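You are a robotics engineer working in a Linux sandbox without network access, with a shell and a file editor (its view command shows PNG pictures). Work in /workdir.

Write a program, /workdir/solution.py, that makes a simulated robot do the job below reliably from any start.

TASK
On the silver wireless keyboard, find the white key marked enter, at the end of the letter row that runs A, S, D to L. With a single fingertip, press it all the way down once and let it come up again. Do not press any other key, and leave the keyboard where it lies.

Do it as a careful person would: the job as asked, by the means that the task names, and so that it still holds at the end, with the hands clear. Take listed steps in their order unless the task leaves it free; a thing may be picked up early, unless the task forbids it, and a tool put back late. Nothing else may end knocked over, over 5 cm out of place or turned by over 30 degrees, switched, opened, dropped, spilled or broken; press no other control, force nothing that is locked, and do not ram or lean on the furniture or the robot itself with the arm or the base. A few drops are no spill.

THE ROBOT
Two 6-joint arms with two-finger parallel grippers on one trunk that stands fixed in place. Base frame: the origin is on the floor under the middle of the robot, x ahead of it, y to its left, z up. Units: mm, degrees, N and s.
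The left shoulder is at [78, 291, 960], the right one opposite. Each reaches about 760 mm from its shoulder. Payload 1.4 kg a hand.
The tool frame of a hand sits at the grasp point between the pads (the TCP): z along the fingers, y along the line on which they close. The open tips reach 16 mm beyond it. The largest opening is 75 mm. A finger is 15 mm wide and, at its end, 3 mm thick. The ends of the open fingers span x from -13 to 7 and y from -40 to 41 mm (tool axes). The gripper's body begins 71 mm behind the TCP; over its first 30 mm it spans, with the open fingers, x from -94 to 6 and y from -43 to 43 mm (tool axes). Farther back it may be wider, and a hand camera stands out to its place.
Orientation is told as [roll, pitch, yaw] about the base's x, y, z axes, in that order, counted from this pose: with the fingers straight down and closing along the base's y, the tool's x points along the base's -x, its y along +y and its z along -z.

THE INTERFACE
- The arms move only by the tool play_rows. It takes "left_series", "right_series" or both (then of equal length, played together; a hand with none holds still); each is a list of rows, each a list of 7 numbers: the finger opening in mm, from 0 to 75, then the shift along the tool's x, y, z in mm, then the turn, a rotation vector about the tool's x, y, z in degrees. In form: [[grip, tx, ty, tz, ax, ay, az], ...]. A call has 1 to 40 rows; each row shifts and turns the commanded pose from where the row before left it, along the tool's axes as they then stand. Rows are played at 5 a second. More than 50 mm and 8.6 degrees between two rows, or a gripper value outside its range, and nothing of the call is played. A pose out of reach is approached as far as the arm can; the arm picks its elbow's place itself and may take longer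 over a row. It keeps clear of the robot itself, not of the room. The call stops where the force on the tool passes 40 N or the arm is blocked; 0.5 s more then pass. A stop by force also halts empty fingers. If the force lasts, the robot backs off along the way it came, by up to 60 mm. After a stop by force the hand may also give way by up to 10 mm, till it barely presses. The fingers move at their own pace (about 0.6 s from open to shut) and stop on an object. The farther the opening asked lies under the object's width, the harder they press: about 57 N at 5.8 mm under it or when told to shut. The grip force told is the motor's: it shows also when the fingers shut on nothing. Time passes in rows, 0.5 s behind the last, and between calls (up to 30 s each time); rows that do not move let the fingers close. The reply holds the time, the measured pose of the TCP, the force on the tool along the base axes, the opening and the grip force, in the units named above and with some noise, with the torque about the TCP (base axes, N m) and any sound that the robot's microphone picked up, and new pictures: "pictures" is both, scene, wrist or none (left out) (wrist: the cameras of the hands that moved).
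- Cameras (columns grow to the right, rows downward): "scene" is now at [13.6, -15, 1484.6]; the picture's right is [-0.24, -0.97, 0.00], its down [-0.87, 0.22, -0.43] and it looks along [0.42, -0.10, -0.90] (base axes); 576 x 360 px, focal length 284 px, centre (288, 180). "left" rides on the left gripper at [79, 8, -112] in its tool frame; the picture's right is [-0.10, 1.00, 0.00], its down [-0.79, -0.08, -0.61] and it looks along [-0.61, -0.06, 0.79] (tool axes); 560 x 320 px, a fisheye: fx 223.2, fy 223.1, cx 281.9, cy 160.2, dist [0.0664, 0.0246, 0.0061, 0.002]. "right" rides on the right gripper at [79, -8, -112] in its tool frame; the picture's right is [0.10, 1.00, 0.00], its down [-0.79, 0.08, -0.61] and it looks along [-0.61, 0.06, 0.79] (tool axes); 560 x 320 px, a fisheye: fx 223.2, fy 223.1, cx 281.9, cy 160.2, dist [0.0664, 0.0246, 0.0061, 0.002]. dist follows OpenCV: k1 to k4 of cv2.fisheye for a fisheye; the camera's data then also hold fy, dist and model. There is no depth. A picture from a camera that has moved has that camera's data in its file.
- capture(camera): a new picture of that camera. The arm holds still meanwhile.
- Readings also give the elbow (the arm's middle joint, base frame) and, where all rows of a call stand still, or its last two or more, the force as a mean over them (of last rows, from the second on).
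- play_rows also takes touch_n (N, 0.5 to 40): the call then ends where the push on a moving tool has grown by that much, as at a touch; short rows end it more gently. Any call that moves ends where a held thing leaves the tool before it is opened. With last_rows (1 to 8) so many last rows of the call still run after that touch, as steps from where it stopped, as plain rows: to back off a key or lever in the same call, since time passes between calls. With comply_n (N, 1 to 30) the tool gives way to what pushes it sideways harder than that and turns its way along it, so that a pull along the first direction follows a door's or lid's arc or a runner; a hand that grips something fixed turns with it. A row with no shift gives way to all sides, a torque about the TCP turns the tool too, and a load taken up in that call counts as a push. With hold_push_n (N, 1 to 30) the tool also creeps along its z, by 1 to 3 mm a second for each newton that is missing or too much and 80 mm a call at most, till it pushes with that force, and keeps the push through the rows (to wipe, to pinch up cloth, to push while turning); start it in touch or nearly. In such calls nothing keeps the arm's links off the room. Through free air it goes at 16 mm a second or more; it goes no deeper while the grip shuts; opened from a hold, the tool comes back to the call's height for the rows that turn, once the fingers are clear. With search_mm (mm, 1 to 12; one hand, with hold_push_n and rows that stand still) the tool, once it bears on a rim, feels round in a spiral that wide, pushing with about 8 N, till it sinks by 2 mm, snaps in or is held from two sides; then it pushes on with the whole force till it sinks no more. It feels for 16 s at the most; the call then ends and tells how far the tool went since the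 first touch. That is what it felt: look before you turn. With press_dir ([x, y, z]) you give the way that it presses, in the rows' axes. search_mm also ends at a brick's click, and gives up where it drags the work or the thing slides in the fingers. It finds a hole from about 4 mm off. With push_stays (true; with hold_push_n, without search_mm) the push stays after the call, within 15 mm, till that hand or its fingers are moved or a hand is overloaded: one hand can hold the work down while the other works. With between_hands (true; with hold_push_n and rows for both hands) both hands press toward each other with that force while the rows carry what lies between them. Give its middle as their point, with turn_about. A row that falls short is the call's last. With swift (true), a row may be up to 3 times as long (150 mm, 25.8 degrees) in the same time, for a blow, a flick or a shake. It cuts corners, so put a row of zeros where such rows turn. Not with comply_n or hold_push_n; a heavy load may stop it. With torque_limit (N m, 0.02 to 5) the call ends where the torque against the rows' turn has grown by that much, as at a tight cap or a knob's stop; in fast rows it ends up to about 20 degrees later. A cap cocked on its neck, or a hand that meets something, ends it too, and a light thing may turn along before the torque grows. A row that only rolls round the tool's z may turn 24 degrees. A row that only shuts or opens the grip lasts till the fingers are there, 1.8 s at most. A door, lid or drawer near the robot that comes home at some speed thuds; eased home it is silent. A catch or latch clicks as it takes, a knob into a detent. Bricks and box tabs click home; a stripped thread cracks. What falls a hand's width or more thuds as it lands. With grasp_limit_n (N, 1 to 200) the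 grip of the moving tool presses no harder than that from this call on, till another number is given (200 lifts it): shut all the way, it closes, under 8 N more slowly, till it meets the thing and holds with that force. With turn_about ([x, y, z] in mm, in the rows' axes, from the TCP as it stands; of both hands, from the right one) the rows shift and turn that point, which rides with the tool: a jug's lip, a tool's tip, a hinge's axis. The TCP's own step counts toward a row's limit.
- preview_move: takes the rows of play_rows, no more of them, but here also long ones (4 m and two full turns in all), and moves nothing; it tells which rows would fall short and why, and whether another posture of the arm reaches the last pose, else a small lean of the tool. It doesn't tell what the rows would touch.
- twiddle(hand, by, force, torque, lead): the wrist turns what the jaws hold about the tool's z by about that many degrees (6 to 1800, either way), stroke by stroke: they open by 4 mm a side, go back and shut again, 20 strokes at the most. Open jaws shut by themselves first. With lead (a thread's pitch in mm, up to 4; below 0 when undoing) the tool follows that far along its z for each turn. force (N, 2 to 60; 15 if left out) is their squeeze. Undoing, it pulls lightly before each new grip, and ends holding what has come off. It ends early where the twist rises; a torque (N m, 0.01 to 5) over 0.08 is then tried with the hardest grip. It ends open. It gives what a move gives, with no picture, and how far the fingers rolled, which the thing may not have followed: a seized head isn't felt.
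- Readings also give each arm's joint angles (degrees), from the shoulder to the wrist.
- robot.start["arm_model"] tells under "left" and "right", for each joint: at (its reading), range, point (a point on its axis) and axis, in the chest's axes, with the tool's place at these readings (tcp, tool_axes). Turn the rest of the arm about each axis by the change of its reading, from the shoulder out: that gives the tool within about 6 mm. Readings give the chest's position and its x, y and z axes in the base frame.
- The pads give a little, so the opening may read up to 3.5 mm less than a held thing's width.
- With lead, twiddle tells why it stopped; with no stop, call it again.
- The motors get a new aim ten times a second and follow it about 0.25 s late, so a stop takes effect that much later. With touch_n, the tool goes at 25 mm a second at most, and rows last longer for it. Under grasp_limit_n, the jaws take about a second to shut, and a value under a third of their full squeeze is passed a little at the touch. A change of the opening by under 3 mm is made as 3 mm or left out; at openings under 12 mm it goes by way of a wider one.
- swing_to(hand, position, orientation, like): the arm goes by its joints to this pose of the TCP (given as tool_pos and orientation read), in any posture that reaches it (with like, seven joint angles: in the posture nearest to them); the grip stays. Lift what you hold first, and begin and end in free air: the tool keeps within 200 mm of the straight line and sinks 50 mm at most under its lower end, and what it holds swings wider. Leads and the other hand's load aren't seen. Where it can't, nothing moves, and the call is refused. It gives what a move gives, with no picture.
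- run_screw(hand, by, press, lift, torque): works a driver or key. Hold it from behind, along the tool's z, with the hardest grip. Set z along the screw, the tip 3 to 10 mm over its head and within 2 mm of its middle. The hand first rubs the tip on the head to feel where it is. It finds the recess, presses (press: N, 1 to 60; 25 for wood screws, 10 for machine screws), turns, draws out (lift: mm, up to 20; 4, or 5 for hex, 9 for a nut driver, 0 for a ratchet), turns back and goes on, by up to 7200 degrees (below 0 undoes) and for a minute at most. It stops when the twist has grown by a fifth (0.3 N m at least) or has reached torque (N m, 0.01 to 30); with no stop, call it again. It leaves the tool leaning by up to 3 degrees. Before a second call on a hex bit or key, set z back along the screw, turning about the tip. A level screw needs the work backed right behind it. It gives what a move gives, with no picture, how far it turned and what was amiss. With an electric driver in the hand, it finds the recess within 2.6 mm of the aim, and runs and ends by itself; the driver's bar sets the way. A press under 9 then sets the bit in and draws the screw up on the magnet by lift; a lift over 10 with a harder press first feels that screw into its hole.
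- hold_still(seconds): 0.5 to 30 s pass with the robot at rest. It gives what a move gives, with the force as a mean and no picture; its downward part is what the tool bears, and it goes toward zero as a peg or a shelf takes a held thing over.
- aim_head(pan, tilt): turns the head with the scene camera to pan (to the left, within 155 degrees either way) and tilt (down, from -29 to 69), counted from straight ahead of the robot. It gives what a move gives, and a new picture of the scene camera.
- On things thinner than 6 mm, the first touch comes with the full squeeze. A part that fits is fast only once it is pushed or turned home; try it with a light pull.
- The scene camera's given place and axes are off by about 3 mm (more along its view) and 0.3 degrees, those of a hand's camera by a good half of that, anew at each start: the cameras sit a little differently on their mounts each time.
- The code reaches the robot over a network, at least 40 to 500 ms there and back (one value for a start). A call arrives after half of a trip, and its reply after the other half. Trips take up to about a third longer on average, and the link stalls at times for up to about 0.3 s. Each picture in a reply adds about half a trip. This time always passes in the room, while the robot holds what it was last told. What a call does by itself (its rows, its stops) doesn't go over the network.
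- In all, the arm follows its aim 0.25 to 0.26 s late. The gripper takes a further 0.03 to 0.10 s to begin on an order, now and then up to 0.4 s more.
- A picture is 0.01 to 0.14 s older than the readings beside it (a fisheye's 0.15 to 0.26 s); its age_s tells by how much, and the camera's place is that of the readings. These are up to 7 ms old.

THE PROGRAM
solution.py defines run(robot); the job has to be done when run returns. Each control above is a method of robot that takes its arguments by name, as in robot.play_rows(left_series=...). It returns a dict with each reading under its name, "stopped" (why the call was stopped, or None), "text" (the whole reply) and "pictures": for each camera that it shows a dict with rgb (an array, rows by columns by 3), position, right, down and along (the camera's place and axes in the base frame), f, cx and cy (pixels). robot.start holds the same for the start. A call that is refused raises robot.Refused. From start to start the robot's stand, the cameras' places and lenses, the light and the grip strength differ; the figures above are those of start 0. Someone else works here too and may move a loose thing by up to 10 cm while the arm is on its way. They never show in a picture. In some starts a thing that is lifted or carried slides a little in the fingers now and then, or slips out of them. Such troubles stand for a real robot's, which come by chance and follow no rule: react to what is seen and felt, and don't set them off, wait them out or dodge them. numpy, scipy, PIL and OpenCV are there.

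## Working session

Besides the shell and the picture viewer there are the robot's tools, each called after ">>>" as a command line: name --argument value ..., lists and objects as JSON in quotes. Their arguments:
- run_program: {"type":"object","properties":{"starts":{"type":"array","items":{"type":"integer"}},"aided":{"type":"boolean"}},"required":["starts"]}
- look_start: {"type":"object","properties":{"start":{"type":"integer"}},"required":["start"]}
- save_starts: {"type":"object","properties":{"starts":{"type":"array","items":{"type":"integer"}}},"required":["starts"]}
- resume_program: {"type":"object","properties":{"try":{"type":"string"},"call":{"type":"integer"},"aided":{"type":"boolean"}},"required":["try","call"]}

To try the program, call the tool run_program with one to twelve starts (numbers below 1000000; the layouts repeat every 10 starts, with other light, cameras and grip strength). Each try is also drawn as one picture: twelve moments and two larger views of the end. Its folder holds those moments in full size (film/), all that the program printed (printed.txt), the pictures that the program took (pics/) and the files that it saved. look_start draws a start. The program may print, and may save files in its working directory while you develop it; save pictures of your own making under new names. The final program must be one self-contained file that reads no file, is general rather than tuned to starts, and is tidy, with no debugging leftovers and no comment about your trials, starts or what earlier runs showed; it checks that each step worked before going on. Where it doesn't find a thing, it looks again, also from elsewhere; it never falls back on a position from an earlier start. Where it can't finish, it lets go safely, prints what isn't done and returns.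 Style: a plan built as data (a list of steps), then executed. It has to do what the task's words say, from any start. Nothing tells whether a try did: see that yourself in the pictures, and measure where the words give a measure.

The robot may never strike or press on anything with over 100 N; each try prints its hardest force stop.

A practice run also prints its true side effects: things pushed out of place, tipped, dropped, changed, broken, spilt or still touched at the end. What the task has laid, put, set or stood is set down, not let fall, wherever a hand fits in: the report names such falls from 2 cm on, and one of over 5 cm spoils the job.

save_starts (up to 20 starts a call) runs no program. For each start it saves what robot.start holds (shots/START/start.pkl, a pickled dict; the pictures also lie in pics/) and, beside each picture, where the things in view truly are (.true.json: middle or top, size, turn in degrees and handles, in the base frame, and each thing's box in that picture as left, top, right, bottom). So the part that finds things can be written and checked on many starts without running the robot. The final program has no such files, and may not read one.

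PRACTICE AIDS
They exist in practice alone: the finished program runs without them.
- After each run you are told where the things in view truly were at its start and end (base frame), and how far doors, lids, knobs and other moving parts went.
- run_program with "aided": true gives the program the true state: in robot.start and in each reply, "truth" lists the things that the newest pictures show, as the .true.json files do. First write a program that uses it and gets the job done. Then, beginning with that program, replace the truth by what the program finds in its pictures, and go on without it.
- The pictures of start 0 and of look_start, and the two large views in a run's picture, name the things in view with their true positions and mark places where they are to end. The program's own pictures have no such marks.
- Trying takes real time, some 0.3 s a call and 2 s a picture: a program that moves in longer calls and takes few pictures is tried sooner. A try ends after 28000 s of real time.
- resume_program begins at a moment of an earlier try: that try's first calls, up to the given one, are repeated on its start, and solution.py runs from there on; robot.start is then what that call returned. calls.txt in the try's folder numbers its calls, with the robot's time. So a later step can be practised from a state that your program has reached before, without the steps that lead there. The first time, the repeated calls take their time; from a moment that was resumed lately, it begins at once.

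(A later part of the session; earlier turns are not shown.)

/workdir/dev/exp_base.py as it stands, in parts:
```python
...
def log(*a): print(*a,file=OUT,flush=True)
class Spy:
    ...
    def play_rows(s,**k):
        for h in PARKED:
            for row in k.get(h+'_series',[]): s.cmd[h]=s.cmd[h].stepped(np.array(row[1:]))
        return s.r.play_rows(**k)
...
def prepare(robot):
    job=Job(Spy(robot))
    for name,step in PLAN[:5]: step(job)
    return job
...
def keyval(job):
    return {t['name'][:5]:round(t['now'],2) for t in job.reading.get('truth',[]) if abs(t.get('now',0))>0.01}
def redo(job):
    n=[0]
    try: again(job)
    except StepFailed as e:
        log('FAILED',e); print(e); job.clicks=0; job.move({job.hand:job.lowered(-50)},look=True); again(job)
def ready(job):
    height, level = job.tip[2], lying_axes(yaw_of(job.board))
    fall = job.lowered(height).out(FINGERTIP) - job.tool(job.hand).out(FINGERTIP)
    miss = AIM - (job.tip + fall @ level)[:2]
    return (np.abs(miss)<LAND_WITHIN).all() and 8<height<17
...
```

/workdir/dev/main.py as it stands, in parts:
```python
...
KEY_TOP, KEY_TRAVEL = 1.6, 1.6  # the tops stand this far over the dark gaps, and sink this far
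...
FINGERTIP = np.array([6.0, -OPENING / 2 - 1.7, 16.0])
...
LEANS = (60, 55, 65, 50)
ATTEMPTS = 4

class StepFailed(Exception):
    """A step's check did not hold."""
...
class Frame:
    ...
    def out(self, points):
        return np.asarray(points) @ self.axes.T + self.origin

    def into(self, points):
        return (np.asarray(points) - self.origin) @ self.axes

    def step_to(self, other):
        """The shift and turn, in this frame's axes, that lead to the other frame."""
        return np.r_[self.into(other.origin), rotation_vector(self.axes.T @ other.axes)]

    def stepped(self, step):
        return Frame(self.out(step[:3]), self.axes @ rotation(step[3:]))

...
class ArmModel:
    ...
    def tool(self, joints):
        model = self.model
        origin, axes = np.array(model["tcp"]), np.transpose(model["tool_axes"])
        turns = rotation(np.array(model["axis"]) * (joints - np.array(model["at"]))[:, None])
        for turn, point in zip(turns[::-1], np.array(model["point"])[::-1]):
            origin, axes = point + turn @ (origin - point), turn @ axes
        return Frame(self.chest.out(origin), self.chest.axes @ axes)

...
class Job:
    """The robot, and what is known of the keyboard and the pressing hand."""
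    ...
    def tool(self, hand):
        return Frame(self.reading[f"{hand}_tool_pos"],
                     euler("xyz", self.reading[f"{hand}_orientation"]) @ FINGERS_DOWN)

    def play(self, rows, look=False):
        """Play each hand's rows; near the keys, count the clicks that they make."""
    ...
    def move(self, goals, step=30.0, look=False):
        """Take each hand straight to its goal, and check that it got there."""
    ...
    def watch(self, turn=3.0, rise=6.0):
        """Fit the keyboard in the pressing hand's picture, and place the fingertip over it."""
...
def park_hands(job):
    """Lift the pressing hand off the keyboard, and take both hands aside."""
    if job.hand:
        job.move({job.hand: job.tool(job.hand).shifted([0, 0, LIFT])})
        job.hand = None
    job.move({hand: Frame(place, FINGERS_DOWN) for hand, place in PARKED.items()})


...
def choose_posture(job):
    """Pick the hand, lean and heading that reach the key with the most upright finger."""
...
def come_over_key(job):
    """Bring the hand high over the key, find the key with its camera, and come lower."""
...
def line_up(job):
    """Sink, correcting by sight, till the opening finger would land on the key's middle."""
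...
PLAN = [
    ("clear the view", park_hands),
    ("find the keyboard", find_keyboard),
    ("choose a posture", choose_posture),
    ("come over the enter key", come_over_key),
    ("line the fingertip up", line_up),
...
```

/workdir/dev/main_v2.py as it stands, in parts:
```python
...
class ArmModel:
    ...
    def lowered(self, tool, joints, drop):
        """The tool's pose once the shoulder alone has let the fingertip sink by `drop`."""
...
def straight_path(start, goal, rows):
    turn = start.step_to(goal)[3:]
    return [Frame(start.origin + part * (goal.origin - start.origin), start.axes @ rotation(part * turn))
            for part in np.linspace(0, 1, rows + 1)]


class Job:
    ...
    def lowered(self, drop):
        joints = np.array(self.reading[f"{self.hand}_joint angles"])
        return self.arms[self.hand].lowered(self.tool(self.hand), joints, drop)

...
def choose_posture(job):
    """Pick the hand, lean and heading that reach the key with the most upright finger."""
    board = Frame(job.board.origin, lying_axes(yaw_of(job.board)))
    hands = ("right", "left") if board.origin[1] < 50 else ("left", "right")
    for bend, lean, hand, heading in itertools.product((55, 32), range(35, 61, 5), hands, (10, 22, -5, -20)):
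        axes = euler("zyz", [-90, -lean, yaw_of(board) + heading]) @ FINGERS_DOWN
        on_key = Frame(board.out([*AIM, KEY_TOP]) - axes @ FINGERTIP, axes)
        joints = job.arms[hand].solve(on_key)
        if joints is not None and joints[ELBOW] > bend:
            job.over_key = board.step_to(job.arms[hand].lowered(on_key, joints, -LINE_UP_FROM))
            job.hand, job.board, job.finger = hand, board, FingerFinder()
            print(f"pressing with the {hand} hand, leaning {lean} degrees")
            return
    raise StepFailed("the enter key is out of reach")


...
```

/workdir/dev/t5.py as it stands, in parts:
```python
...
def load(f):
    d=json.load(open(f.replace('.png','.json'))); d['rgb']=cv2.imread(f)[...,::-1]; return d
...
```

View /tmp/m.png

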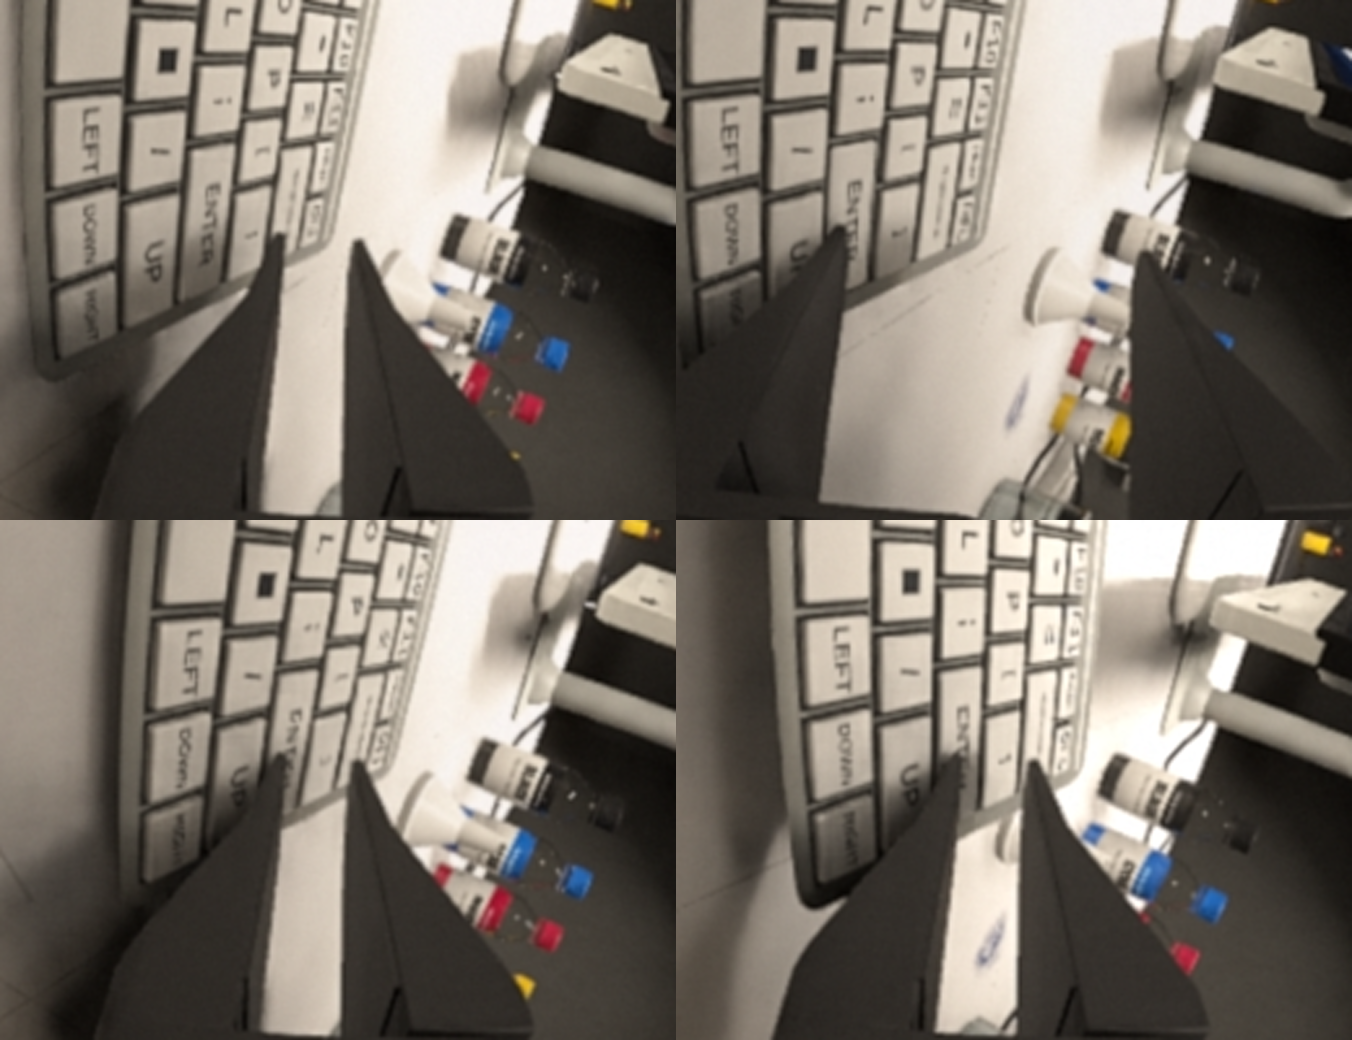

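View /workdir/runs/013_start107/film.png

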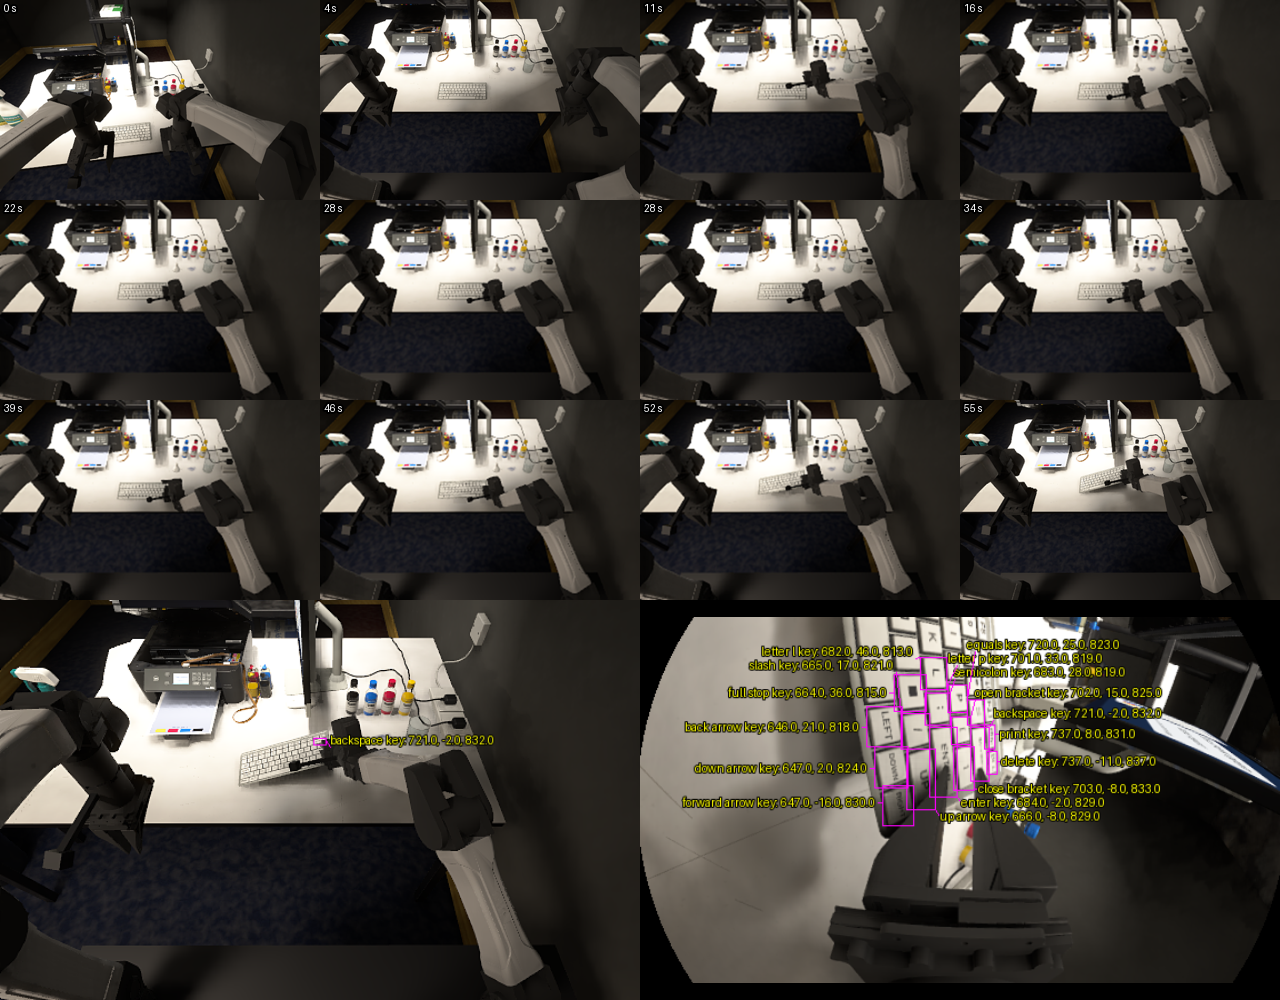

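```bash
cd /workdir; cp dev/main.py dev/main_finger.py; cp dev/main_v2.py dev/main.py
sed -i 's/range(35, 61, 5), hands/LEANS, hands/; s/^ATTEMPTS = 4/LEANS = range(35, 61, 5)\nATTEMPTS = 4/' dev/main.py
cat >> dev/exp_base.py <<'EOF'
def split(job,step,ot,up):
    depth=job.tip[2]+KEY_TRAVEL+ot
    log('TAP',step,ot,up)
    job.clicks=0
    job.play({job.hand:[job.lowered(d) for d in np.linspace(0,depth,round(depth/step)+1)]},look=True); c1=job.clicks
    job.watch(); kv=keyval(job); h=job.tip[2]
    ds=list(np.arange(0,-ot-22,-up))+[-ot-22,-ot-36,-ot-50,-ot-50,-ot-40,-ot-30,-ot-23,-ot-19,-ot-16,-ot-14]
    job.play({job.hand:[job.lowered(d) for d in ds]},look=True); c2=job.clicks-c1
    log('RESULT',c1,c2,kv,h)
    job.clicks=0; job.watch()
    if not ready(job):
        job.move({job.hand:job.lowered(-3)},look=True); redo(job)
    v=kv.get('enter',0)
    return f"{c1}{c2}"+('' if v>1.55 else f'@{v}')
EOF
cat > dev/e11.py <<'EOF'
def run(robot):
    global LEANS
    job=prepare(robot); res={}
    if job.board.origin[0]<580:
        for lean in (18,28,45):
            LEANS=[lean]; job.move({job.hand:job.lowered(-80)}); job.tip=None
            choose_posture(job); come_over_key(job); line_up(job)
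            print(lean,*[split(job,7.5,15,20) for k in range(12)])
    else:
        for k in range(5):
            for step in (1,1.6,2.5):
                for up in (2,6,20):
                    r=split(job,step,14,up); res.setdefault(('down',step),[]).append(r[0]+r[2:]); res.setdefault(('up',up),[]).append(r[1])
        for k,v in sorted(res.items()): print(k,*v)
    park_hands(job)
EOF
cat dev/main.py dev/exp_base.py dev/e11.py > solution.py
```

```text
(no output)
```

>>> run_program --starts '[107,102]' --aided true

```text
start 107: the program ran to its end; ended at 529 s after 120 calls; force stops 0; side effects: none; picture: runs/014_start107/film.png
truly, at the start (base frame, mm): enter key middle [627.0, -15.0, 749.0], slid to -0.0 (shut 0.0, open 2.0); forward arrow key middle [589.0, -27.0, 746.0], slid to -0.0 (shut 0.0, open 2.0); down arrow key middle [589.0, -7.0, 746.0], slid to -0.0 (shut 0.0, open 2.0); alt key middle [589.0, 193.0, 746.0], slid to -0.0 (shut 0.0, open 2.0); space key middle [589.0, 100.0, 746.0], slid to -0.0 (shut 0.0, open 2.0); up arrow key middle [608.0, -20.0, 748.0], slid to -0.0 (shut 0.0, open 2.0); control key middle [589.0, 222.0, 746.0], slid to -0.0 (shut 0.0, open 2.0); slash key middle [608.0, 7.0, 748.0], slid to -0.0 (shut 0.0, open 2.0); shift key middle [608.0, 214.0, 748.0], slid to -0.0 (shut 0.0, open 2.0); full stop key middle [608.0, 27.0, 748.0], slid to -0.0 (shut 0.0, open 2.0); caps key middle [627.0, 219.0, 749.0], slid to -0.0 (shut 0.0, open 2.0); close bracket key middle [645.0, -22.0, 750.0], slid to -0.0 (shut 0.0, open 2.0); open bracket key middle [645.0, 2.0, 750.0], slid to -0.0 (shut 0.0, open 2.0); tab key middle [645.0, 222.0, 750.0], slid to -0.0 (shut 0.0, open 2.0); backspace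 key middle [664.0, -17.0, 752.0], slid to -0.0 (shut 0.0, open 2.0); wireless keyboard middle [640.0, 100.0, 747.0], turned -90.0 degrees
truly, at the end (base frame, mm): enter key middle [632.0, -13.0, 749.0], slid to -0.0 (shut 0.0, open 2.0); control key middle [591.0, 223.0, 746.0], slid to -0.0 (shut 0.0, open 2.0); alt key middle [591.0, 194.0, 746.0], slid to -0.0 (shut 0.0, open 2.0); shift key middle [610.0, 216.0, 748.0], slid to -0.0 (shut 0.0, open 2.0); caps key middle [628.0, 221.0, 749.0], slid to -0.0 (shut 0.0, open 2.0); tab key middle [647.0, 224.0, 750.0], slid to -0.0 (shut 0.0, open 2.0)
truly, parts that move: enter key slides from 0 (shut) to 2 (open) mm: -0 at the start, -0 to 1.6 on the way, -0 at the end; forward arrow key slides from 0 (shut) to 2 (open) mm: -0 at the start, -0 to -0 on the way, -0 at the end; down arrow key slides from 0 (shut) to 2 (open) mm: -0 at the start, -0 to -0 on the way, -0 at the end; alt key slides from 0 (shut) to 2 (open) mm: -0 at the start, -0 to -0 on the way, -0 at the end; space key slides from 0 (shut) to 2 (open) mm: -0 at the start, -0 to -0 on the way, -0 at the end; up arrow key slides from 0 (shut) to 2 (open) mm: -0 at the start, -0 to -0 on the way, -0 at the end; control key slides from 0 (shut) to 2 (open) mm: -0 at the start, -0 to -0 on the way, -0 at the end; slash key slides from 0 (shut) to 2 (open) mm: -0 at the start, -0 to -0 on the way, -0 at the end
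enter key seen at [621. -12. 759.]
pressing with the right hand, leaning 40 degrees
('down', 1) 1 1 1 1 1 1 1 1 2 1 1 1 1 1 1
('down', 1.6) 1 1 1 2 2 1 1 1 1 1 1 1 1 1 1
('down', 2.5) 1 1 1 1 1 1 1 1 1 2 1 1 1 1 1
('up', 2) 2 1 2 0 2 0 1 0 1 1 0 2 0 1 1
('up', 6) 0 0 0 0 0 0 0 0 0 0 0 0 1 0 0
('up', 20) 0 0 0 1 0 0 0 1 0 1 0 1 0 0 0

start 102: the program ran to its end; ended at 262 s after 113 calls; force stops 0; side effects: none; picture: runs/014_start102/film.png
truly, at the start (base frame, mm): enter key middle [527.0, -15.0, 749.0], slid to -0.0 (shut 0.0, open 2.0); space key middle [489.0, 100.0, 746.0], slid to -0.0 (shut 0.0, open 2.0); alt key middle [489.0, 193.0, 746.0], slid to -0.0 (shut 0.0, open 2.0); letter v key middle [508.0, 124.0, 748.0], slid to -0.0 (shut 0.0, open 2.0); letter c key middle [508.0, 144.0, 748.0], slid to -0.0 (shut 0.0, open 2.0); letter b key middle [508.0, 105.0, 748.0], slid to -0.0 (shut 0.0, open 2.0); letter x key middle [508.0, 163.0, 748.0], slid to -0.0 (shut 0.0, open 2.0); letter n key middle [508.0, 85.0, 748.0], slid to -0.0 (shut 0.0, open 2.0); control key middle [489.0, 222.0, 746.0], slid to -0.0 (shut 0.0, open 2.0); letter z key middle [508.0, 183.0, 748.0], slid to -0.0 (shut 0.0, open 2.0); letter m key middle [508.0, 66.0, 748.0], slid to -0.0 (shut 0.0, open 2.0); comma key middle [508.0, 46.0, 748.0], slid to -0.0 (shut 0.0, open 2.0); letter f key middle [527.0, 134.0, 749.0], slid to -0.0 (shut 0.0, open 2.0); letter g key middle [527.0, 115.0, 749.0], slid to -0.0 (shut 0.0, open 2.0); shift key middle [508.0, 214.0, 748.0], slid to -0.0 (shut 0.0, open 2.0); letter d key middle [527.0, 154.0, 749.0], slid to -0.0 (shut 0.0, open 2.0)
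truly, at the end (base frame, mm): enter key middle [538.0, -9.0, 749.0], slid to -0.0 (shut 0.0, open 2.0); control key middle [493.0, 226.0, 746.0], slid to -0.0 (shut 0.0, open 2.0); alt key middle [494.0, 197.0, 746.0], slid to -0.0 (shut 0.0, open 2.0); shift key middle [512.0, 219.0, 748.0], slid to -0.0 (shut 0.0, open 2.0); caps key middle [530.0, 225.0, 749.0], slid to -0.0 (shut 0.0, open 2.0); letter z key middle [513.0, 188.0, 748.0], slid to -0.0 (shut 0.0, open 2.0); letter a key middle [531.0, 198.0, 749.0], slid to -0.0 (shut 0.0, open 2.0); letter x key middle [514.0, 168.0, 748.0], slid to -0.0 (shut 0.0, open 2.0); tab key middle [549.0, 228.0, 750.0], slid to -0.0 (shut 0.0, open 2.0); letter s key middle [532.0, 179.0, 749.0], slid to -0.0 (shut 0.0, open 2.0); letter q key middle [550.0, 204.0, 750.0], slid to -0.0 (shut 0.0, open 2.0); letter c key middle [514.0, 149.0, 748.0], slid to -0.0 (shut 0.0, open 2.0); number one key middle [567.0, 234.0, 752.0], slid to -0.0 (shut 0.0, open 2.0); letter d key middle [533.0, 159.0, 749.0], slid to -0.0 (shut 0.0, open 2.0); letter w key middle [550.0, 184.0, 750.0], slid to -0.0 (shut 0.0, open 2.0); number two key middle [568.0, 214.0, 752.0], slid to -0.0 (shut 0.0, open 2.0)
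truly, parts that move: enter key slides from 0 (shut) to 2 (open) mm: -0 at the start, -0 to 1.6 on the way, -0 at the end; space key slides from 0 (shut) to 2 (open) mm: -0 at the start, -0 to -0 on the way, -0 at the end; alt key slides from 0 (shut) to 2 (open) mm: -0 at the start, -0 to -0 on the way, -0 at the end; letter v key slides from 0 (shut) to 2 (open) mm: -0 at the start, -0 to -0 on the way, -0 at the end; letter c key slides from 0 (shut) to 2 (open) mm: -0 at the start, -0 to -0 on the way, -0 at the end; letter b key slides from 0 (shut) to 2 (open) mm: -0 at the start, -0 to -0 on the way, -0 at the end; letter x key slides from 0 (shut) to 2 (open) mm: -0 at the start, -0 to -0 on the way, -0 at the end; letter n key slides from 0 (shut) to 2 (open) mm: -0 at the start, -0 to -0 on the way, -0 at the end
enter key seen at [522.  -8. 750.]
pressing with the right hand, leaning 35 degrees
pressing with the right hand, leaning 18 degrees
18 20 20 10 10 10 10 10 10 10 10 10 10
pressing with the right hand, leaning 28 degrees
28 10 10 20 10 10 10 10 10 20 10 10 10
pressing with the right hand, leaning 45 degrees
45 10 10 10 10 10 10 10 10 10 10 11 10
```

```bash
cd /workdir; cat > dev/e12.py <<'EOF'
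def run(robot):
    job=Job(Spy(robot))
    for name,step in PLAN[:4]: step(job)
    job.move({job.hand:job.lowered(-60)})
    h=job.hand; arm=job.arms[h]; R=[]
    q0=np.array(job.reading[h+'_joint angles'])
    def seq(tag,dq,n,**kw):
        dq=np.array(dq,float); ks=list(range(n))+list(range(n,-1,-1))
        for a,b in zip(ks,ks[1:]):
            row=[75,*arm.tool(q0+a*dq).step_to(arm.tool(q0+b*dq)).tolist()]
            r=job.robot.r.play_rows(**{h+'_series':[row,[75,0,0,0,0,0,0]]},**kw); job.reading=r
            R.append((tag,b*dq,np.array(r[h+'_joint angles'])-q0,r[h+'_tool_pos']))
    seq('wr0.1',[0,0,0,0,.1,0,0],18)
    seq('wr0.6',[0,0,0,0,.6,0,0],9)
    seq('wr1.5',[0,0,0,0,1.5,0,0],5)
    seq('sh0.05',[0,.05,0,0,0,0,0],18)
    seq('roll1',[0,0,0,0,0,0,1.],9)
    seq('el0.3',[0,0,0,.3,0,0,0],12)
    seq('elwr0.2',[0,0,0,.2,-.2,0,0],15)
    seq('sh0.1touch',[0,.1,0,0,0,0,0],9,touch_n=20)
    pickle.dump(R,open('R.pkl','wb'))
    park_hands(job)
EOF
cat dev/main.py dev/exp_base.py dev/e12.py > solution.py
cat > dev/showR.py <<'EOF'
import pickle,numpy as np,itertools,sys
R=pickle.load(open(sys.argv[1],'rb'))
for tag,g in itertools.groupby(R,key=lambda r:r[0]):
    g=list(g); e=np.array([r[2]-r[1] for r in g]); q=np.array([r[2] for r in g])
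    print(tag)
    for n,j in (('sh',1),('el',3),('wr',4)): print('  ',n,' '.join(f'{int(round(v*10))}' for v in (e if n!='sh' else q)[:,j]))
EOF
```

```text
(no output)
```

>>> run_program --starts '[107]' --aided true

```text
start 107: the program ran to its end; ended at 261 s after 198 calls; force stops 0; side effects: none; picture: runs/015_start107/film.png
truly, at the start (base frame, mm): enter key middle [627.0, -15.0, 749.0], slid to -0.0 (shut 0.0, open 2.0); forward arrow key middle [589.0, -27.0, 746.0], slid to -0.0 (shut 0.0, open 2.0); down arrow key middle [589.0, -7.0, 746.0], slid to -0.0 (shut 0.0, open 2.0); alt key middle [589.0, 193.0, 746.0], slid to -0.0 (shut 0.0, open 2.0); space key middle [589.0, 100.0, 746.0], slid to -0.0 (shut 0.0, open 2.0); up arrow key middle [608.0, -20.0, 748.0], slid to -0.0 (shut 0.0, open 2.0); control key middle [589.0, 222.0, 746.0], slid to -0.0 (shut 0.0, open 2.0); slash key middle [608.0, 7.0, 748.0], slid to -0.0 (shut 0.0, open 2.0); shift key middle [608.0, 214.0, 748.0], slid to -0.0 (shut 0.0, open 2.0); full stop key middle [608.0, 27.0, 748.0], slid to -0.0 (shut 0.0, open 2.0); caps key middle [627.0, 219.0, 749.0], slid to -0.0 (shut 0.0, open 2.0); close bracket key middle [645.0, -22.0, 750.0], slid to -0.0 (shut 0.0, open 2.0); open bracket key middle [645.0, 2.0, 750.0], slid to -0.0 (shut 0.0, open 2.0); tab key middle [645.0, 222.0, 750.0], slid to -0.0 (shut 0.0, open 2.0); backspace key middle [664.0, -17.0, 752.0], slid to -0.0 (shut 0.0, open 2.0); wireless keyboard middle [640.0, 100.0, 747.0], turned -90.0 degrees
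truly, at the end (base frame, mm): enter key middle [627.0, -15.0, 749.0], slid to -0.0 (shut 0.0, open 2.0); control key middle [589.0, 222.0, 746.0], slid to -0.0 (shut 0.0, open 2.0); alt key middle [589.0, 193.0, 746.0], slid to -0.0 (shut 0.0, open 2.0); shift key middle [608.0, 214.0, 748.0], slid to -0.0 (shut 0.0, open 2.0); caps key middle [627.0, 219.0, 749.0], slid to -0.0 (shut 0.0, open 2.0); tab key middle [645.0, 222.0, 750.0], slid to -0.0 (shut 0.0, open 2.0)
truly, parts that move: enter key slides from 0 (shut) to 2 (open) mm: -0 at the start, -0 to -0 on the way, -0 at the end; forward arrow key slides from 0 (shut) to 2 (open) mm: -0 at the start, -0 to -0 on the way, -0 at the end; down arrow key slides from 0 (shut) to 2 (open) mm: -0 at the start, -0 to -0 on the way, -0 at the end; alt key slides from 0 (shut) to 2 (open) mm: -0 at the start, -0 to -0 on the way, -0 at the end; space key slides from 0 (shut) to 2 (open) mm: -0 at the start, -0 to -0 on the way, -0 at the end; up arrow key slides from 0 (shut) to 2 (open) mm: -0 at the start, -0 to -0 on the way, -0 at the end; control key slides from 0 (shut) to 2 (open) mm: -0 at the start, -0 to -0 on the way, -0 at the end; slash key slides from 0 (shut) to 2 (open) mm: -0 at the start, -0 to -0 on the way, -0 at the end
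enter key seen at [623. -12. 756.]
pressing with the right hand, leaning 40 degrees
```

```bash
cd /workdir; python dev/showR.py runs/015_start107/R.pkl
```

```text
wr0.1
   sh -1 -1 -1 -1 -1 -1 -1 -1 -1 -2 -2 -2 -2 -2 -2 -2 -2 -2 -3 -2 -2 -3 -3 -3 -3 -3 -3 -4 -4 -4 -4 -4 -4 -4 -4 -4
   el 0 0 1 1 1 0 0 0 1 2 1 2 2 2 2 1 1 1 1 1 0 1 1 0 -1 -1 -1 3 3 3 3 3 3 3 2 3
   wr -1 -2 -3 -4 -5 -2 -3 -4 -5 -6 -1 -3 -4 -5 -6 -1 -2 -3 -2 -1 0 0 1 2 2 3 4 -5 -4 -3 -2 -1 -1 0 2 -5
wr0.6
   sh -4 -4 -4 -4 -5 -4 -5 -5 -5 -5 -5 -5 -6 -5 -6 -6 -6 -6
   el 3 2 3 2 3 3 4 3 3 3 2 2 2 2 2 3 3 2
   wr -6 -8 -12 -8 -14 -10 -5 -5 -8 -8 -4 0 -2 3 1 0 0 0
wr1.5
   sh -6 -6 -6 -6 -6 -6 -6 -6 -6 -6
   el 2 1 2 2 1 2 2 2 4 3
   wr -6 -3 -12 -7 -8 -2 1 3 -4 -4
sh0.05
   sh -6 -6 -6 -6 -6 -6 -6 -6 -6 -6 -6 -6 -6 -6 -6 -6 -6 -6 -6 -6 -6 -6 -6 -6 -6 -6 -6 -6 -6 -6 -6 -6 -6 -6 -6 -6
   el 3 4 4 4 4 3 3 3 3 3 3 3 4 4 9 9 9 9 9 8 8 8 8 7 7 7 2 2 1 2 2 2 2 2 0 0
   wr -4 -4 -5 -5 -6 -1 -1 -1 -1 -1 -1 -2 -5 -5 -8 -8 -8 -8 -8 -8 -8 -8 -8 -8 -7 -7 -2 -2 -2 -6 -6 -6 -6 -5 -2 -2
roll1
   sh -6 -6 -6 -6 -6 -6 -7 -7 -6 -7 -7 -6 -7 -7 -7 -7 -7 -7
   el 0 0 0 0 0 -2 -1 -1 -2 -1 -1 -1 -1 -1 -1 -1 -1 -1
   wr -4 -3 -3 -2 -1 3 0 -2 0 0 0 -1 -1 -1 -1 -1 -1 -1
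el0.3
   sh -7 -7 -7 -7 -7 -7 -7 -7 -8 -7 -8 -8 -8 -7 -8 -7 -8 -7 -8 -8 -8 -8 -8 -8
   el 3 0 -1 0 1 0 2 -1 -1 -2 0 -1 2 0 3 2 5 7 8 10 7 10 11 11
   wr -6 -2 -3 -3 -5 -6 -8 -4 -6 -3 -5 -5 -3 3 -3 0 -5 -4 -5 -5 -3 -5 -4 -4
elwr0.2
   sh -8 -8 -8 -9 -8 -9 -9 -9 -9 -9 -9 -9 -9 -9 -9 -9 -9 -9 -9 -9 -9 -9 -9 -9 -9 -9 -9 -9 -9 -9
   el 9 7 5 4 2 0 1 -1 2 0 2 4 2 0 -2 1 2 4 6 8 8 9 6 6 8 8 4 6 6 8
   wr -2 -1 0 -1 1 2 1 3 1 3 0 -1 1 3 3 1 -1 -3 -5 -7 -6 -8 -7 -6 -8 -7 -5 -7 -6 -8
sh0.1touch
   sh -9 -9 -9 -9 -9 -9 -9 -8 -8 -8 -8 -8 -8 -8 -8 -8 -8 -9
   el 8 7 7 7 7 7 7 6 6 5 5 5 3 3 2 2 4 4
   wr -8 -8 -6 -6 -7 -7 -7 -4 -4 -4 -4 -4 -2 -3 -2 -2 -6 -6
```

```bash
cd /workdir; cat > dev/exp3.py <<'EOF'

np.set_printoptions(precision=1,suppress=True,linewidth=220)
OUT=open('exp.txt','w')
def log(*a): print(*a,file=OUT,flush=True)
MIX=[(1,0,0)]
def mixed(job,drop,mix):
    arm=job.arms[job.hand]; q=np.array(job.reading[job.hand+'_joint angles']); here=arm.tool(q); tool=job.tool(job.hand)
    d=np.zeros(7)
    for j,w in zip((1,3,4),mix):
        d[j]=w/((here.out(FINGERTIP)-arm.tool(q+0.1*np.eye(7)[j]).out(FINGERTIP))[2]/0.1)
    return tool.stepped(here.step_to(arm.tool(q+drop*d)))
Job.lowered=lambda job,drop: mixed(job,drop,MIX[0])
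_watch,_play=Job.watch,Job.play
BLIND=[False]
def play(job,paths,look=False): _play(job,paths,look and not BLIND[0])
def watch(job,*a,**k):
    if BLIND[0]: job.tip=job.board.into(job.tool(job.hand).out(job.ftip))-[0,0,KEY_TOP]
    else:
        _watch(job,*a,**k); job.ftip=job.tool(job.hand).into(job.board.out(job.tip+[0,0,KEY_TOP]))
Job.watch,Job.play=watch,play
def keyval(job):
    return {t['name'][:5]:round(t['now'],2) for t in job.reading.get('truth',[]) if abs(t.get('now',0))>0.01}
def prepare(robot):
    job=Job(robot)
    for name,step in PLAN[:5]: step(job)
    return job
def redo(job):
    for i in range(4):
        try:
            job.clicks=0; job.watch(); line_up(job); return
        except StepFailed as e:
            log('FAILED',e); job.fails=getattr(job,'fails',0)+1; job.clicks=0; job.move({job.hand:job.lowered(-50)},look=True)
    raise StepFailed('redo')
def one(job,step,ot,lift):
    depth=job.tip[2]+KEY_TRAVEL+ot; job.clicks=0; t0=job.tip.copy()
    job.play({job.hand:[job.lowered(d) for d in np.linspace(0,depth,round(depth/step)+1)]}); c1=job.clicks
    job.watch(); kv=keyval(job); t1=job.tip.copy()
    top=mixed(job,-ot-42,lift); end=job.lowered(-ot-45); low=job.lowered(-ot-22)
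    path=[mixed(job,-d,lift) for d in np.linspace(0,ot+42,3)]+straight_path(top,end,2)[1:]+straight_path(end,low,3)[1:]
    job.play({job.hand:path},look=True); c2=job.clicks-c1
    log('TAP',MIX[0],step,ot,lift,c1,c2,kv,t0,t1)
    return c1,c2,kv,t1
def sweep(robot,variants,reps,block=5):
    job=prepare(robot); res={}
    for k in range(reps//block):
        for v in variants:
            mix,step,ot,lift=v; MIX[0]=mix
            BLIND[0]=False; job.clicks=0; job.move({job.hand:job.lowered(-30)},look=True); job.watch(); BLIND[0]=True
            for i in range(block):
                redo(job); res.setdefault(v,[]).append(one(job,step,ot,lift))
    for v,r in res.items():
        t=np.array([x[3] for x in r])
        print(*v,'down0',sum(x[0]==0 for x in r),'down2',sum(x[0]>1 for x in r),'up',sum(x[1]>0 for x in r),'part',sum(x[2].get('enter',0)<1.5 for x in r),'other',sum(len(set(x[2])-{'enter'}) for x in r),'v %.1f %.1f'%(t[:,1].mean(),t[:,1].std()))
    print('fails',getattr(job,'fails',0)); BLIND[0]=False
    park_hands(job)
EOF
cat > dev/e13.py <<'EOF'
def run(robot):
    L=(0.4,0.45,0.15)
    sweep(robot,[((1,0,0),2,14,L),((.5,.5,0),2,14,L),((.5,.25,.25),2,14,L),((.6,0,.4),2,14,L),((.5,.25,.25),4,14,L),((0,1,0),2,14,L)],25)
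EOF
cat dev/main.py dev/exp3.py dev/e13.py > solution.py
```

```text
(no output)
```

>>> run_program --starts '[107,113,117]' --aided true

```text
start 107: the program crashed; ended at 957 s after 512 calls; force stops 0; side effects: keyboard was pushed out of place; kb enter is still touched; picture: runs/016_start107/film.png
truly, at the start (base frame, mm): enter key middle [627.0, -15.0, 749.0], slid to -0.0 (shut 0.0, open 2.0); forward arrow key middle [589.0, -27.0, 746.0], slid to -0.0 (shut 0.0, open 2.0); down arrow key middle [589.0, -7.0, 746.0], slid to -0.0 (shut 0.0, open 2.0); alt key middle [589.0, 193.0, 746.0], slid to -0.0 (shut 0.0, open 2.0); space key middle [589.0, 100.0, 746.0], slid to -0.0 (shut 0.0, open 2.0); up arrow key middle [608.0, -20.0, 748.0], slid to -0.0 (shut 0.0, open 2.0); control key middle [589.0, 222.0, 746.0], slid to -0.0 (shut 0.0, open 2.0); slash key middle [608.0, 7.0, 748.0], slid to -0.0 (shut 0.0, open 2.0); shift key middle [608.0, 214.0, 748.0], slid to -0.0 (shut 0.0, open 2.0); full stop key middle [608.0, 27.0, 748.0], slid to -0.0 (shut 0.0, open 2.0); caps key middle [627.0, 219.0, 749.0], slid to -0.0 (shut 0.0, open 2.0); close bracket key middle [645.0, -22.0, 750.0], slid to -0.0 (shut 0.0, open 2.0); open bracket key middle [645.0, 2.0, 750.0], slid to -0.0 (shut 0.0, open 2.0); tab key middle [645.0, 222.0, 750.0], slid to -0.0 (shut 0.0, open 2.0); backspace key middle [664.0, -17.0, 752.0], slid to -0.0 (shut 0.0, open 2.0); wireless keyboard middle [640.0, 100.0, 747.0], turned -90.0 degrees
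truly, at the end (base frame, mm): enter key middle [648.0, -7.0, 775.0], slid to -0.0 (shut 0.0, open 2.0); close bracket key middle [666.0, -16.0, 777.0], slid to -0.0 (shut 0.0, open 2.0); backspace key middle [685.0, -13.0, 778.0], slid to -0.0 (shut 0.0, open 2.0); open bracket key middle [668.0, 8.0, 774.0], slid to -0.0 (shut 0.0, open 2.0); up arrow key middle [629.0, -11.0, 774.0], slid to -0.0 (shut 0.0, open 2.0); delete key middle [700.0, -24.0, 780.0], slid to -0.0 (shut 0.0, open 2.0); semicolon key middle [651.0, 24.0, 772.0], slid to -0.0 (shut 0.0, open 2.0); slash key middle [632.0, 16.0, 771.0], slid to -0.0 (shut 0.0, open 2.0); print key middle [702.0, -4.0, 778.0], slid to -0.0 (shut 0.0, open 2.0); equals key middle [688.0, 16.0, 775.0], slid to -0.0 (shut 0.0, open 2.0); letter p key middle [670.0, 27.0, 772.0], slid to -0.0 (shut 0.0, open 2.0); forward arrow key middle [610.0, -17.0, 773.0], slid to -0.0 (shut 0.0, open 2.0); down arrow key middle [612.0, 3.0, 771.0], slid to -0.0 (shut 0.0, open 2.0); function eleven key middle [703.0, 15.0, 776.0], slid to -0.0 (shut 0.0, open 2.0); full stop key middle [633.0, 35.0, 769.0], slid to -0.0 (shut 0.0, open 2.0); back arrow key middle [613.0, 22.0, 769.0], slid to -0.0 (shut 0.0, open 2.0)
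truly, parts that move: enter key slides from 0 (shut) to 2 (open) mm: -0 at the start, -0 to 1.6 on the way, -0 at the end; forward arrow key slides from 0 (shut) to 2 (open) mm: -0 at the start, -0 to -0 on the way, -0 at the end; down arrow key slides from 0 (shut) to 2 (open) mm: -0 at the start, -0 to -0 on the way, -0 at the end; alt key slides from 0 (shut) to 2 (open) mm: -0 at the start, -0 to -0 on the way, -0 at the end; space key slides from 0 (shut) to 2 (open) mm: -0 at the start, -0 to -0 on the way, -0 at the end; up arrow key slides from 0 (shut) to 2 (open) mm: -0 at the start, -0 to -0 on the way, -0 at the end; control key slides from 0 (shut) to 2 (open) mm: -0 at the start, -0 to -0 on the way, -0 at the end; slash key slides from 0 (shut) to 2 (open) mm: -0 at the start, -0 to -0 on the way, -0 at the end
enter key seen at [623. -12. 756.]
pressing with the right hand, leaning 40 degrees
Traceback (most recent call last):
  File "solution.py", line 575, in run
    sweep(robot,[((1,0,0),2,14,L),((.5,.5,0),2,14,L),((.5,.25,.25),2,14,L),((.6,0,.4),2,14,L),((.5,.25,.25),4,14,L),((0,1,0),2,14,L)],25)
    ~~~~~^^^^^^^^^^^^^^^^^^^^^^^^^^^^^^^^^^^^^^^^^^^^^^^^^^^^^^^^^^^^^^^^^^^^^^^^^^^^^^^^^^^^^^^^^^^^^^^^^^^^^^^^^^^^^^^^^^^^^^^^^^^^^^^^
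  File "solution.py", line 565, in sweep
    BLIND[0]=False; job.clicks=0; job.move({job.hand:job.lowered(-30)},look=True); job.watch(); BLIND[0]=True
                                                                                   ~~~~~~~~~^^
  File "solution.py", line 536, in watch
    _watch(job,*a,**k); job.ftip=job.tool(job.hand).into(job.board.out(job.tip+[0,0,KEY_TOP]))
    ~~~~~~^^^^^^^^^^^^
  File "solution.py", line 369, in watch
    raise StepFailed("the hand's camera does not show the keys round enter")
<run_path>.StepFailed: the hand's camera does not show the keys round enter

start 113: the program crashed; ended at 1391 s after 713 calls; force stops 0; side effects: keyboard was pushed out of place; kb enter is still touched; picture: runs/016_start113/film.png
truly, at the start (base frame, mm): enter key middle [627.0, -15.0, 749.0], slid to -0.0 (shut 0.0, open 2.0); alt key middle [589.0, 193.0, 746.0], slid to -0.0 (shut 0.0, open 2.0); control key middle [589.0, 222.0, 746.0], slid to -0.0 (shut 0.0, open 2.0); space key middle [589.0, 100.0, 746.0], slid to -0.0 (shut 0.0, open 2.0); letter z key middle [608.0, 183.0, 748.0], slid to -0.0 (shut 0.0, open 2.0); letter x key middle [608.0, 163.0, 748.0], slid to -0.0 (shut 0.0, open 2.0); letter c key middle [608.0, 144.0, 748.0], slid to -0.0 (shut 0.0, open 2.0); shift key middle [608.0, 214.0, 748.0], slid to -0.0 (shut 0.0, open 2.0); letter v key middle [608.0, 124.0, 748.0], slid to -0.0 (shut 0.0, open 2.0); letter b key middle [608.0, 105.0, 748.0], slid to -0.0 (shut 0.0, open 2.0); letter n key middle [608.0, 85.0, 748.0], slid to -0.0 (shut 0.0, open 2.0); letter s key middle [627.0, 173.0, 749.0], slid to -0.0 (shut 0.0, open 2.0); letter a key middle [627.0, 192.0, 749.0], slid to -0.0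 (shut 0.0, open 2.0); letter d key middle [627.0, 153.0, 749.0], slid to -0.0 (shut 0.0, open 2.0); letter f key middle [627.0, 134.0, 749.0], slid to -0.0 (shut 0.0, open 2.0); caps key middle [627.0, 219.0, 749.0], slid to -0.0 (shut 0.0, open 2.0)
truly, at the end (base frame, mm): enter key middle [650.0, -12.0, 796.0], slid to -0.0 (shut 0.0, open 2.0); up arrow key middle [632.0, -16.0, 802.0], slid to -0.0 (shut 0.0, open 2.0); close bracket key middle [668.0, -20.0, 791.0], slid to -0.0 (shut 0.0, open 2.0); open bracket key middle [668.0, 5.0, 789.0], slid to -0.0 (shut 0.0, open 2.0); slash key middle [632.0, 11.0, 800.0], slid to -0.0 (shut 0.0, open 2.0); semicolon key middle [650.0, 20.0, 794.0], slid to -0.0 (shut 0.0, open 2.0); backspace key middle [685.0, -15.0, 785.0], slid to -0.0 (shut 0.0, open 2.0); down arrow key middle [614.0, -3.0, 806.0], slid to -0.0 (shut 0.0, open 2.0); forward arrow key middle [614.0, -22.0, 808.0], slid to -0.0 (shut 0.0, open 2.0); letter p key middle [668.0, 24.0, 788.0], slid to -0.0 (shut 0.0, open 2.0); back arrow key middle [615.0, 17.0, 805.0], slid to -0.0 (shut 0.0, open 2.0); full stop key middle [633.0, 31.0, 798.0], slid to -0.0 (shut 0.0, open 2.0); equals key middle [686.0, 14.0, 783.0], slid to -0.0 (shut 0.0, open 2.0); letter l key middle [651.0, 40.0, 792.0], slid to -0.0 (shut 0.0, open 2.0); print key middle [701.0, -6.0, 780.0], slid to -0.0 (shut 0.0, open 2.0); delete key middle [700.0, -26.0, 782.0], slid to -0.0 (shut 0.0, open 2.0)
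truly, parts that move: enter key slides from 0 (shut) to 2 (open) mm: -0 at the start, -0 to 1.6 on the way, -0 at the end; alt key slides from 0 (shut) to 2 (open) mm: -0 at the start, -0 to -0 on the way, -0 at the end; control key slides from 0 (shut) to 2 (open) mm: -0 at the start, -0 to -0 on the way, -0 at the end; space key slides from 0 (shut) to 2 (open) mm: -0 at the start, -0 to -0 on the way, -0 at the end; letter z key slides from 0 (shut) to 2 (open) mm: -0 at the start, -0 to -0 on the way, -0 at the end; letter x key slides from 0 (shut) to 2 (open) mm: -0 at the start, -0 to -0 on the way, -0 at the end; letter c key slides from 0 (shut) to 2 (open) mm: -0 at the start, -0 to -0 on the way, -0 at the end; shift key slides from 0 (shut) to 2 (open) mm: -0 at the start, -0 to -0 on the way, -0 at the end
enter key seen at [626. -10. 750.]
pressing with the right hand, leaning 40 degrees
Traceback (most recent call last):
  File "solution.py", line 575, in run
    sweep(robot,[((1,0,0),2,14,L),((.5,.5,0),2,14,L),((.5,.25,.25),2,14,L),((.6,0,.4),2,14,L),((.5,.25,.25),4,14,L),((0,1,0),2,14,L)],25)
    ~~~~~^^^^^^^^^^^^^^^^^^^^^^^^^^^^^^^^^^^^^^^^^^^^^^^^^^^^^^^^^^^^^^^^^^^^^^^^^^^^^^^^^^^^^^^^^^^^^^^^^^^^^^^^^^^^^^^^^^^^^^^^^^^^^^^^
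  File "solution.py", line 565, in sweep
    BLIND[0]=False; job.clicks=0; job.move({job.hand:job.lowered(-30)},look=True); job.watch(); BLIND[0]=True
                                                                                   ~~~~~~~~~^^
  File "solution.py", line 536, in watch
    _watch(job,*a,**k); job.ftip=job.tool(job.hand).into(job.board.out(job.tip+[0,0,KEY_TOP]))
    ~~~~~~^^^^^^^^^^^^
  File "solution.py", line 369, in watch
    raise StepFailed("the hand's camera does not show the keys round enter")
<run_path>.StepFailed: the hand's camera does not show the keys round enter

start 117: the program crashed; ended at 918 s after 531 calls; force stops 0; side effects: keyboard was pushed out of place; kb up arrow was pressed out of turn; kb enter is still touched; picture: runs/016_start117/film.png
truly, at the start (base frame, mm): enter key middle [627.0, -15.0, 749.0], slid to -0.0 (shut 0.0, open 2.0); space key middle [589.0, 100.0, 746.0], slid to -0.0 (shut 0.0, open 2.0); alt key middle [589.0, 193.0, 746.0], slid to -0.0 (shut 0.0, open 2.0); control key middle [589.0, 222.0, 746.0], slid to -0.0 (shut 0.0, open 2.0); letter v key middle [608.0, 124.0, 748.0], slid to -0.0 (shut 0.0, open 2.0); letter c key middle [608.0, 144.0, 748.0], slid to -0.0 (shut 0.0, open 2.0); letter b key middle [608.0, 105.0, 748.0], slid to -0.0 (shut 0.0, open 2.0); letter x key middle [608.0, 163.0, 748.0], slid to -0.0 (shut 0.0, open 2.0); letter n key middle [608.0, 85.0, 748.0], slid to -0.0 (shut 0.0, open 2.0); letter z key middle [608.0, 183.0, 748.0], slid to -0.0 (shut 0.0, open 2.0); letter m key middle [608.0, 66.0, 748.0], slid to -0.0 (shut 0.0, open 2.0); shift key middle [608.0, 214.0, 748.0], slid to -0.0 (shut 0.0, open 2.0); comma key middle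 [608.0, 46.0, 748.0], slid to -0.0 (shut 0.0, open 2.0); letter f key middle [627.0, 134.0, 749.0], slid to -0.0 (shut 0.0, open 2.0); letter g key middle [627.0, 114.0, 749.0], slid to -0.0 (shut 0.0, open 2.0); letter d key middle [627.0, 153.0, 749.0], slid to -0.0 (shut 0.0, open 2.0)
truly, at the end (base frame, mm): enter key middle [641.0, -4.0, 775.0], slid to -0.0 (shut 0.0, open 2.0); close bracket key middle [659.0, -12.0, 777.0], slid to -0.0 (shut 0.0, open 2.0); backspace key middle [678.0, -8.0, 778.0], slid to -0.0 (shut 0.0, open 2.0); open bracket key middle [660.0, 12.0, 775.0], slid to -0.0 (shut 0.0, open 2.0); delete key middle [693.0, -18.0, 780.0], slid to -0.0 (shut 0.0, open 2.0); print key middle [694.0, 1.0, 778.0], slid to -0.0 (shut 0.0, open 2.0); up arrow key middle [622.0, -8.0, 774.0], slid to -0.0 (shut 0.0, open 2.0); equals key middle [679.0, 21.0, 775.0], slid to -0.0 (shut 0.0, open 2.0); semicolon key middle [642.0, 27.0, 772.0], slid to -0.0 (shut 0.0, open 2.0); letter p key middle [661.0, 31.0, 773.0], slid to -0.0 (shut 0.0, open 2.0); function eleven key middle [695.0, 20.0, 776.0], slid to -0.0 (shut 0.0, open 2.0); slash key middle [623.0, 18.0, 771.0], slid to -0.0 (shut 0.0, open 2.0); forward arrow key middle [603.0, -15.0, 773.0], slid to -0.0 (shut 0.0, open 2.0); dash key middle [680.0, 40.0, 773.0], slid to -0.0 (shut 0.0, open 2.0); down arrow key middle [604.0, 4.0, 771.0], slid to -0.0 (shut 0.0, open 2.0); full stop key middle [624.0, 38.0, 769.0], slid to -0.0 (shut 0.0, open 2.0)
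truly, parts that move: enter key slides from 0 (shut) to 2 (open) mm: -0 at the start, -0 to 1.6 on the way, -0 at the end; space key slides from 0 (shut) to 2 (open) mm: -0 at the start, -0 to -0 on the way, -0 at the end; alt key slides from 0 (shut) to 2 (open) mm: -0 at the start, -0 to -0 on the way, -0 at the end; control key slides from 0 (shut) to 2 (open) mm: -0 at the start, -0 to -0 on the way, -0 at the end; letter v key slides from 0 (shut) to 2 (open) mm: -0 at the start, -0 to -0 on the way, -0 at the end; letter c key slides from 0 (shut) to 2 (open) mm: -0 at the start, -0 to -0 on the way, -0 at the end; letter b key slides from 0 (shut) to 2 (open) mm: -0 at the start, -0 to -0 on the way, -0 at the end; letter x key slides from 0 (shut) to 2 (open) mm: -0 at the start, -0 to -0 on the way, -0 at the end
enter key seen at [618. -16. 750.]
pressing with the right hand, leaning 35 degrees
Traceback (most recent call last):
  File "solution.py", line 575, in run
    sweep(robot,[((1,0,0),2,14,L),((.5,.5,0),2,14,L),((.5,.25,.25),2,14,L),((.6,0,.4),2,14,L),((.5,.25,.25),4,14,L),((0,1,0),2,14,L)],25)
    ~~~~~^^^^^^^^^^^^^^^^^^^^^^^^^^^^^^^^^^^^^^^^^^^^^^^^^^^^^^^^^^^^^^^^^^^^^^^^^^^^^^^^^^^^^^^^^^^^^^^^^^^^^^^^^^^^^^^^^^^^^^^^^^^^^^^^
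  File "solution.py", line 565, in sweep
    BLIND[0]=False; job.clicks=0; job.move({job.hand:job.lowered(-30)},look=True); job.watch(); BLIND[0]=True
                                                                                   ~~~~~~~~~^^
  File "solution.py", line 536, in watch
    _watch(job,*a,**k); job.ftip=job.tool(job.hand).into(job.board.out(job.tip+[0,0,KEY_TOP]))
    ~~~~~~^^^^^^^^^^^^
  File "solution.py", line 369, in watch
    raise StepFailed("the hand's camera does not show the keys round enter")
<run_path>.StepFailed: the hand's camera does not show the keys round enter
```

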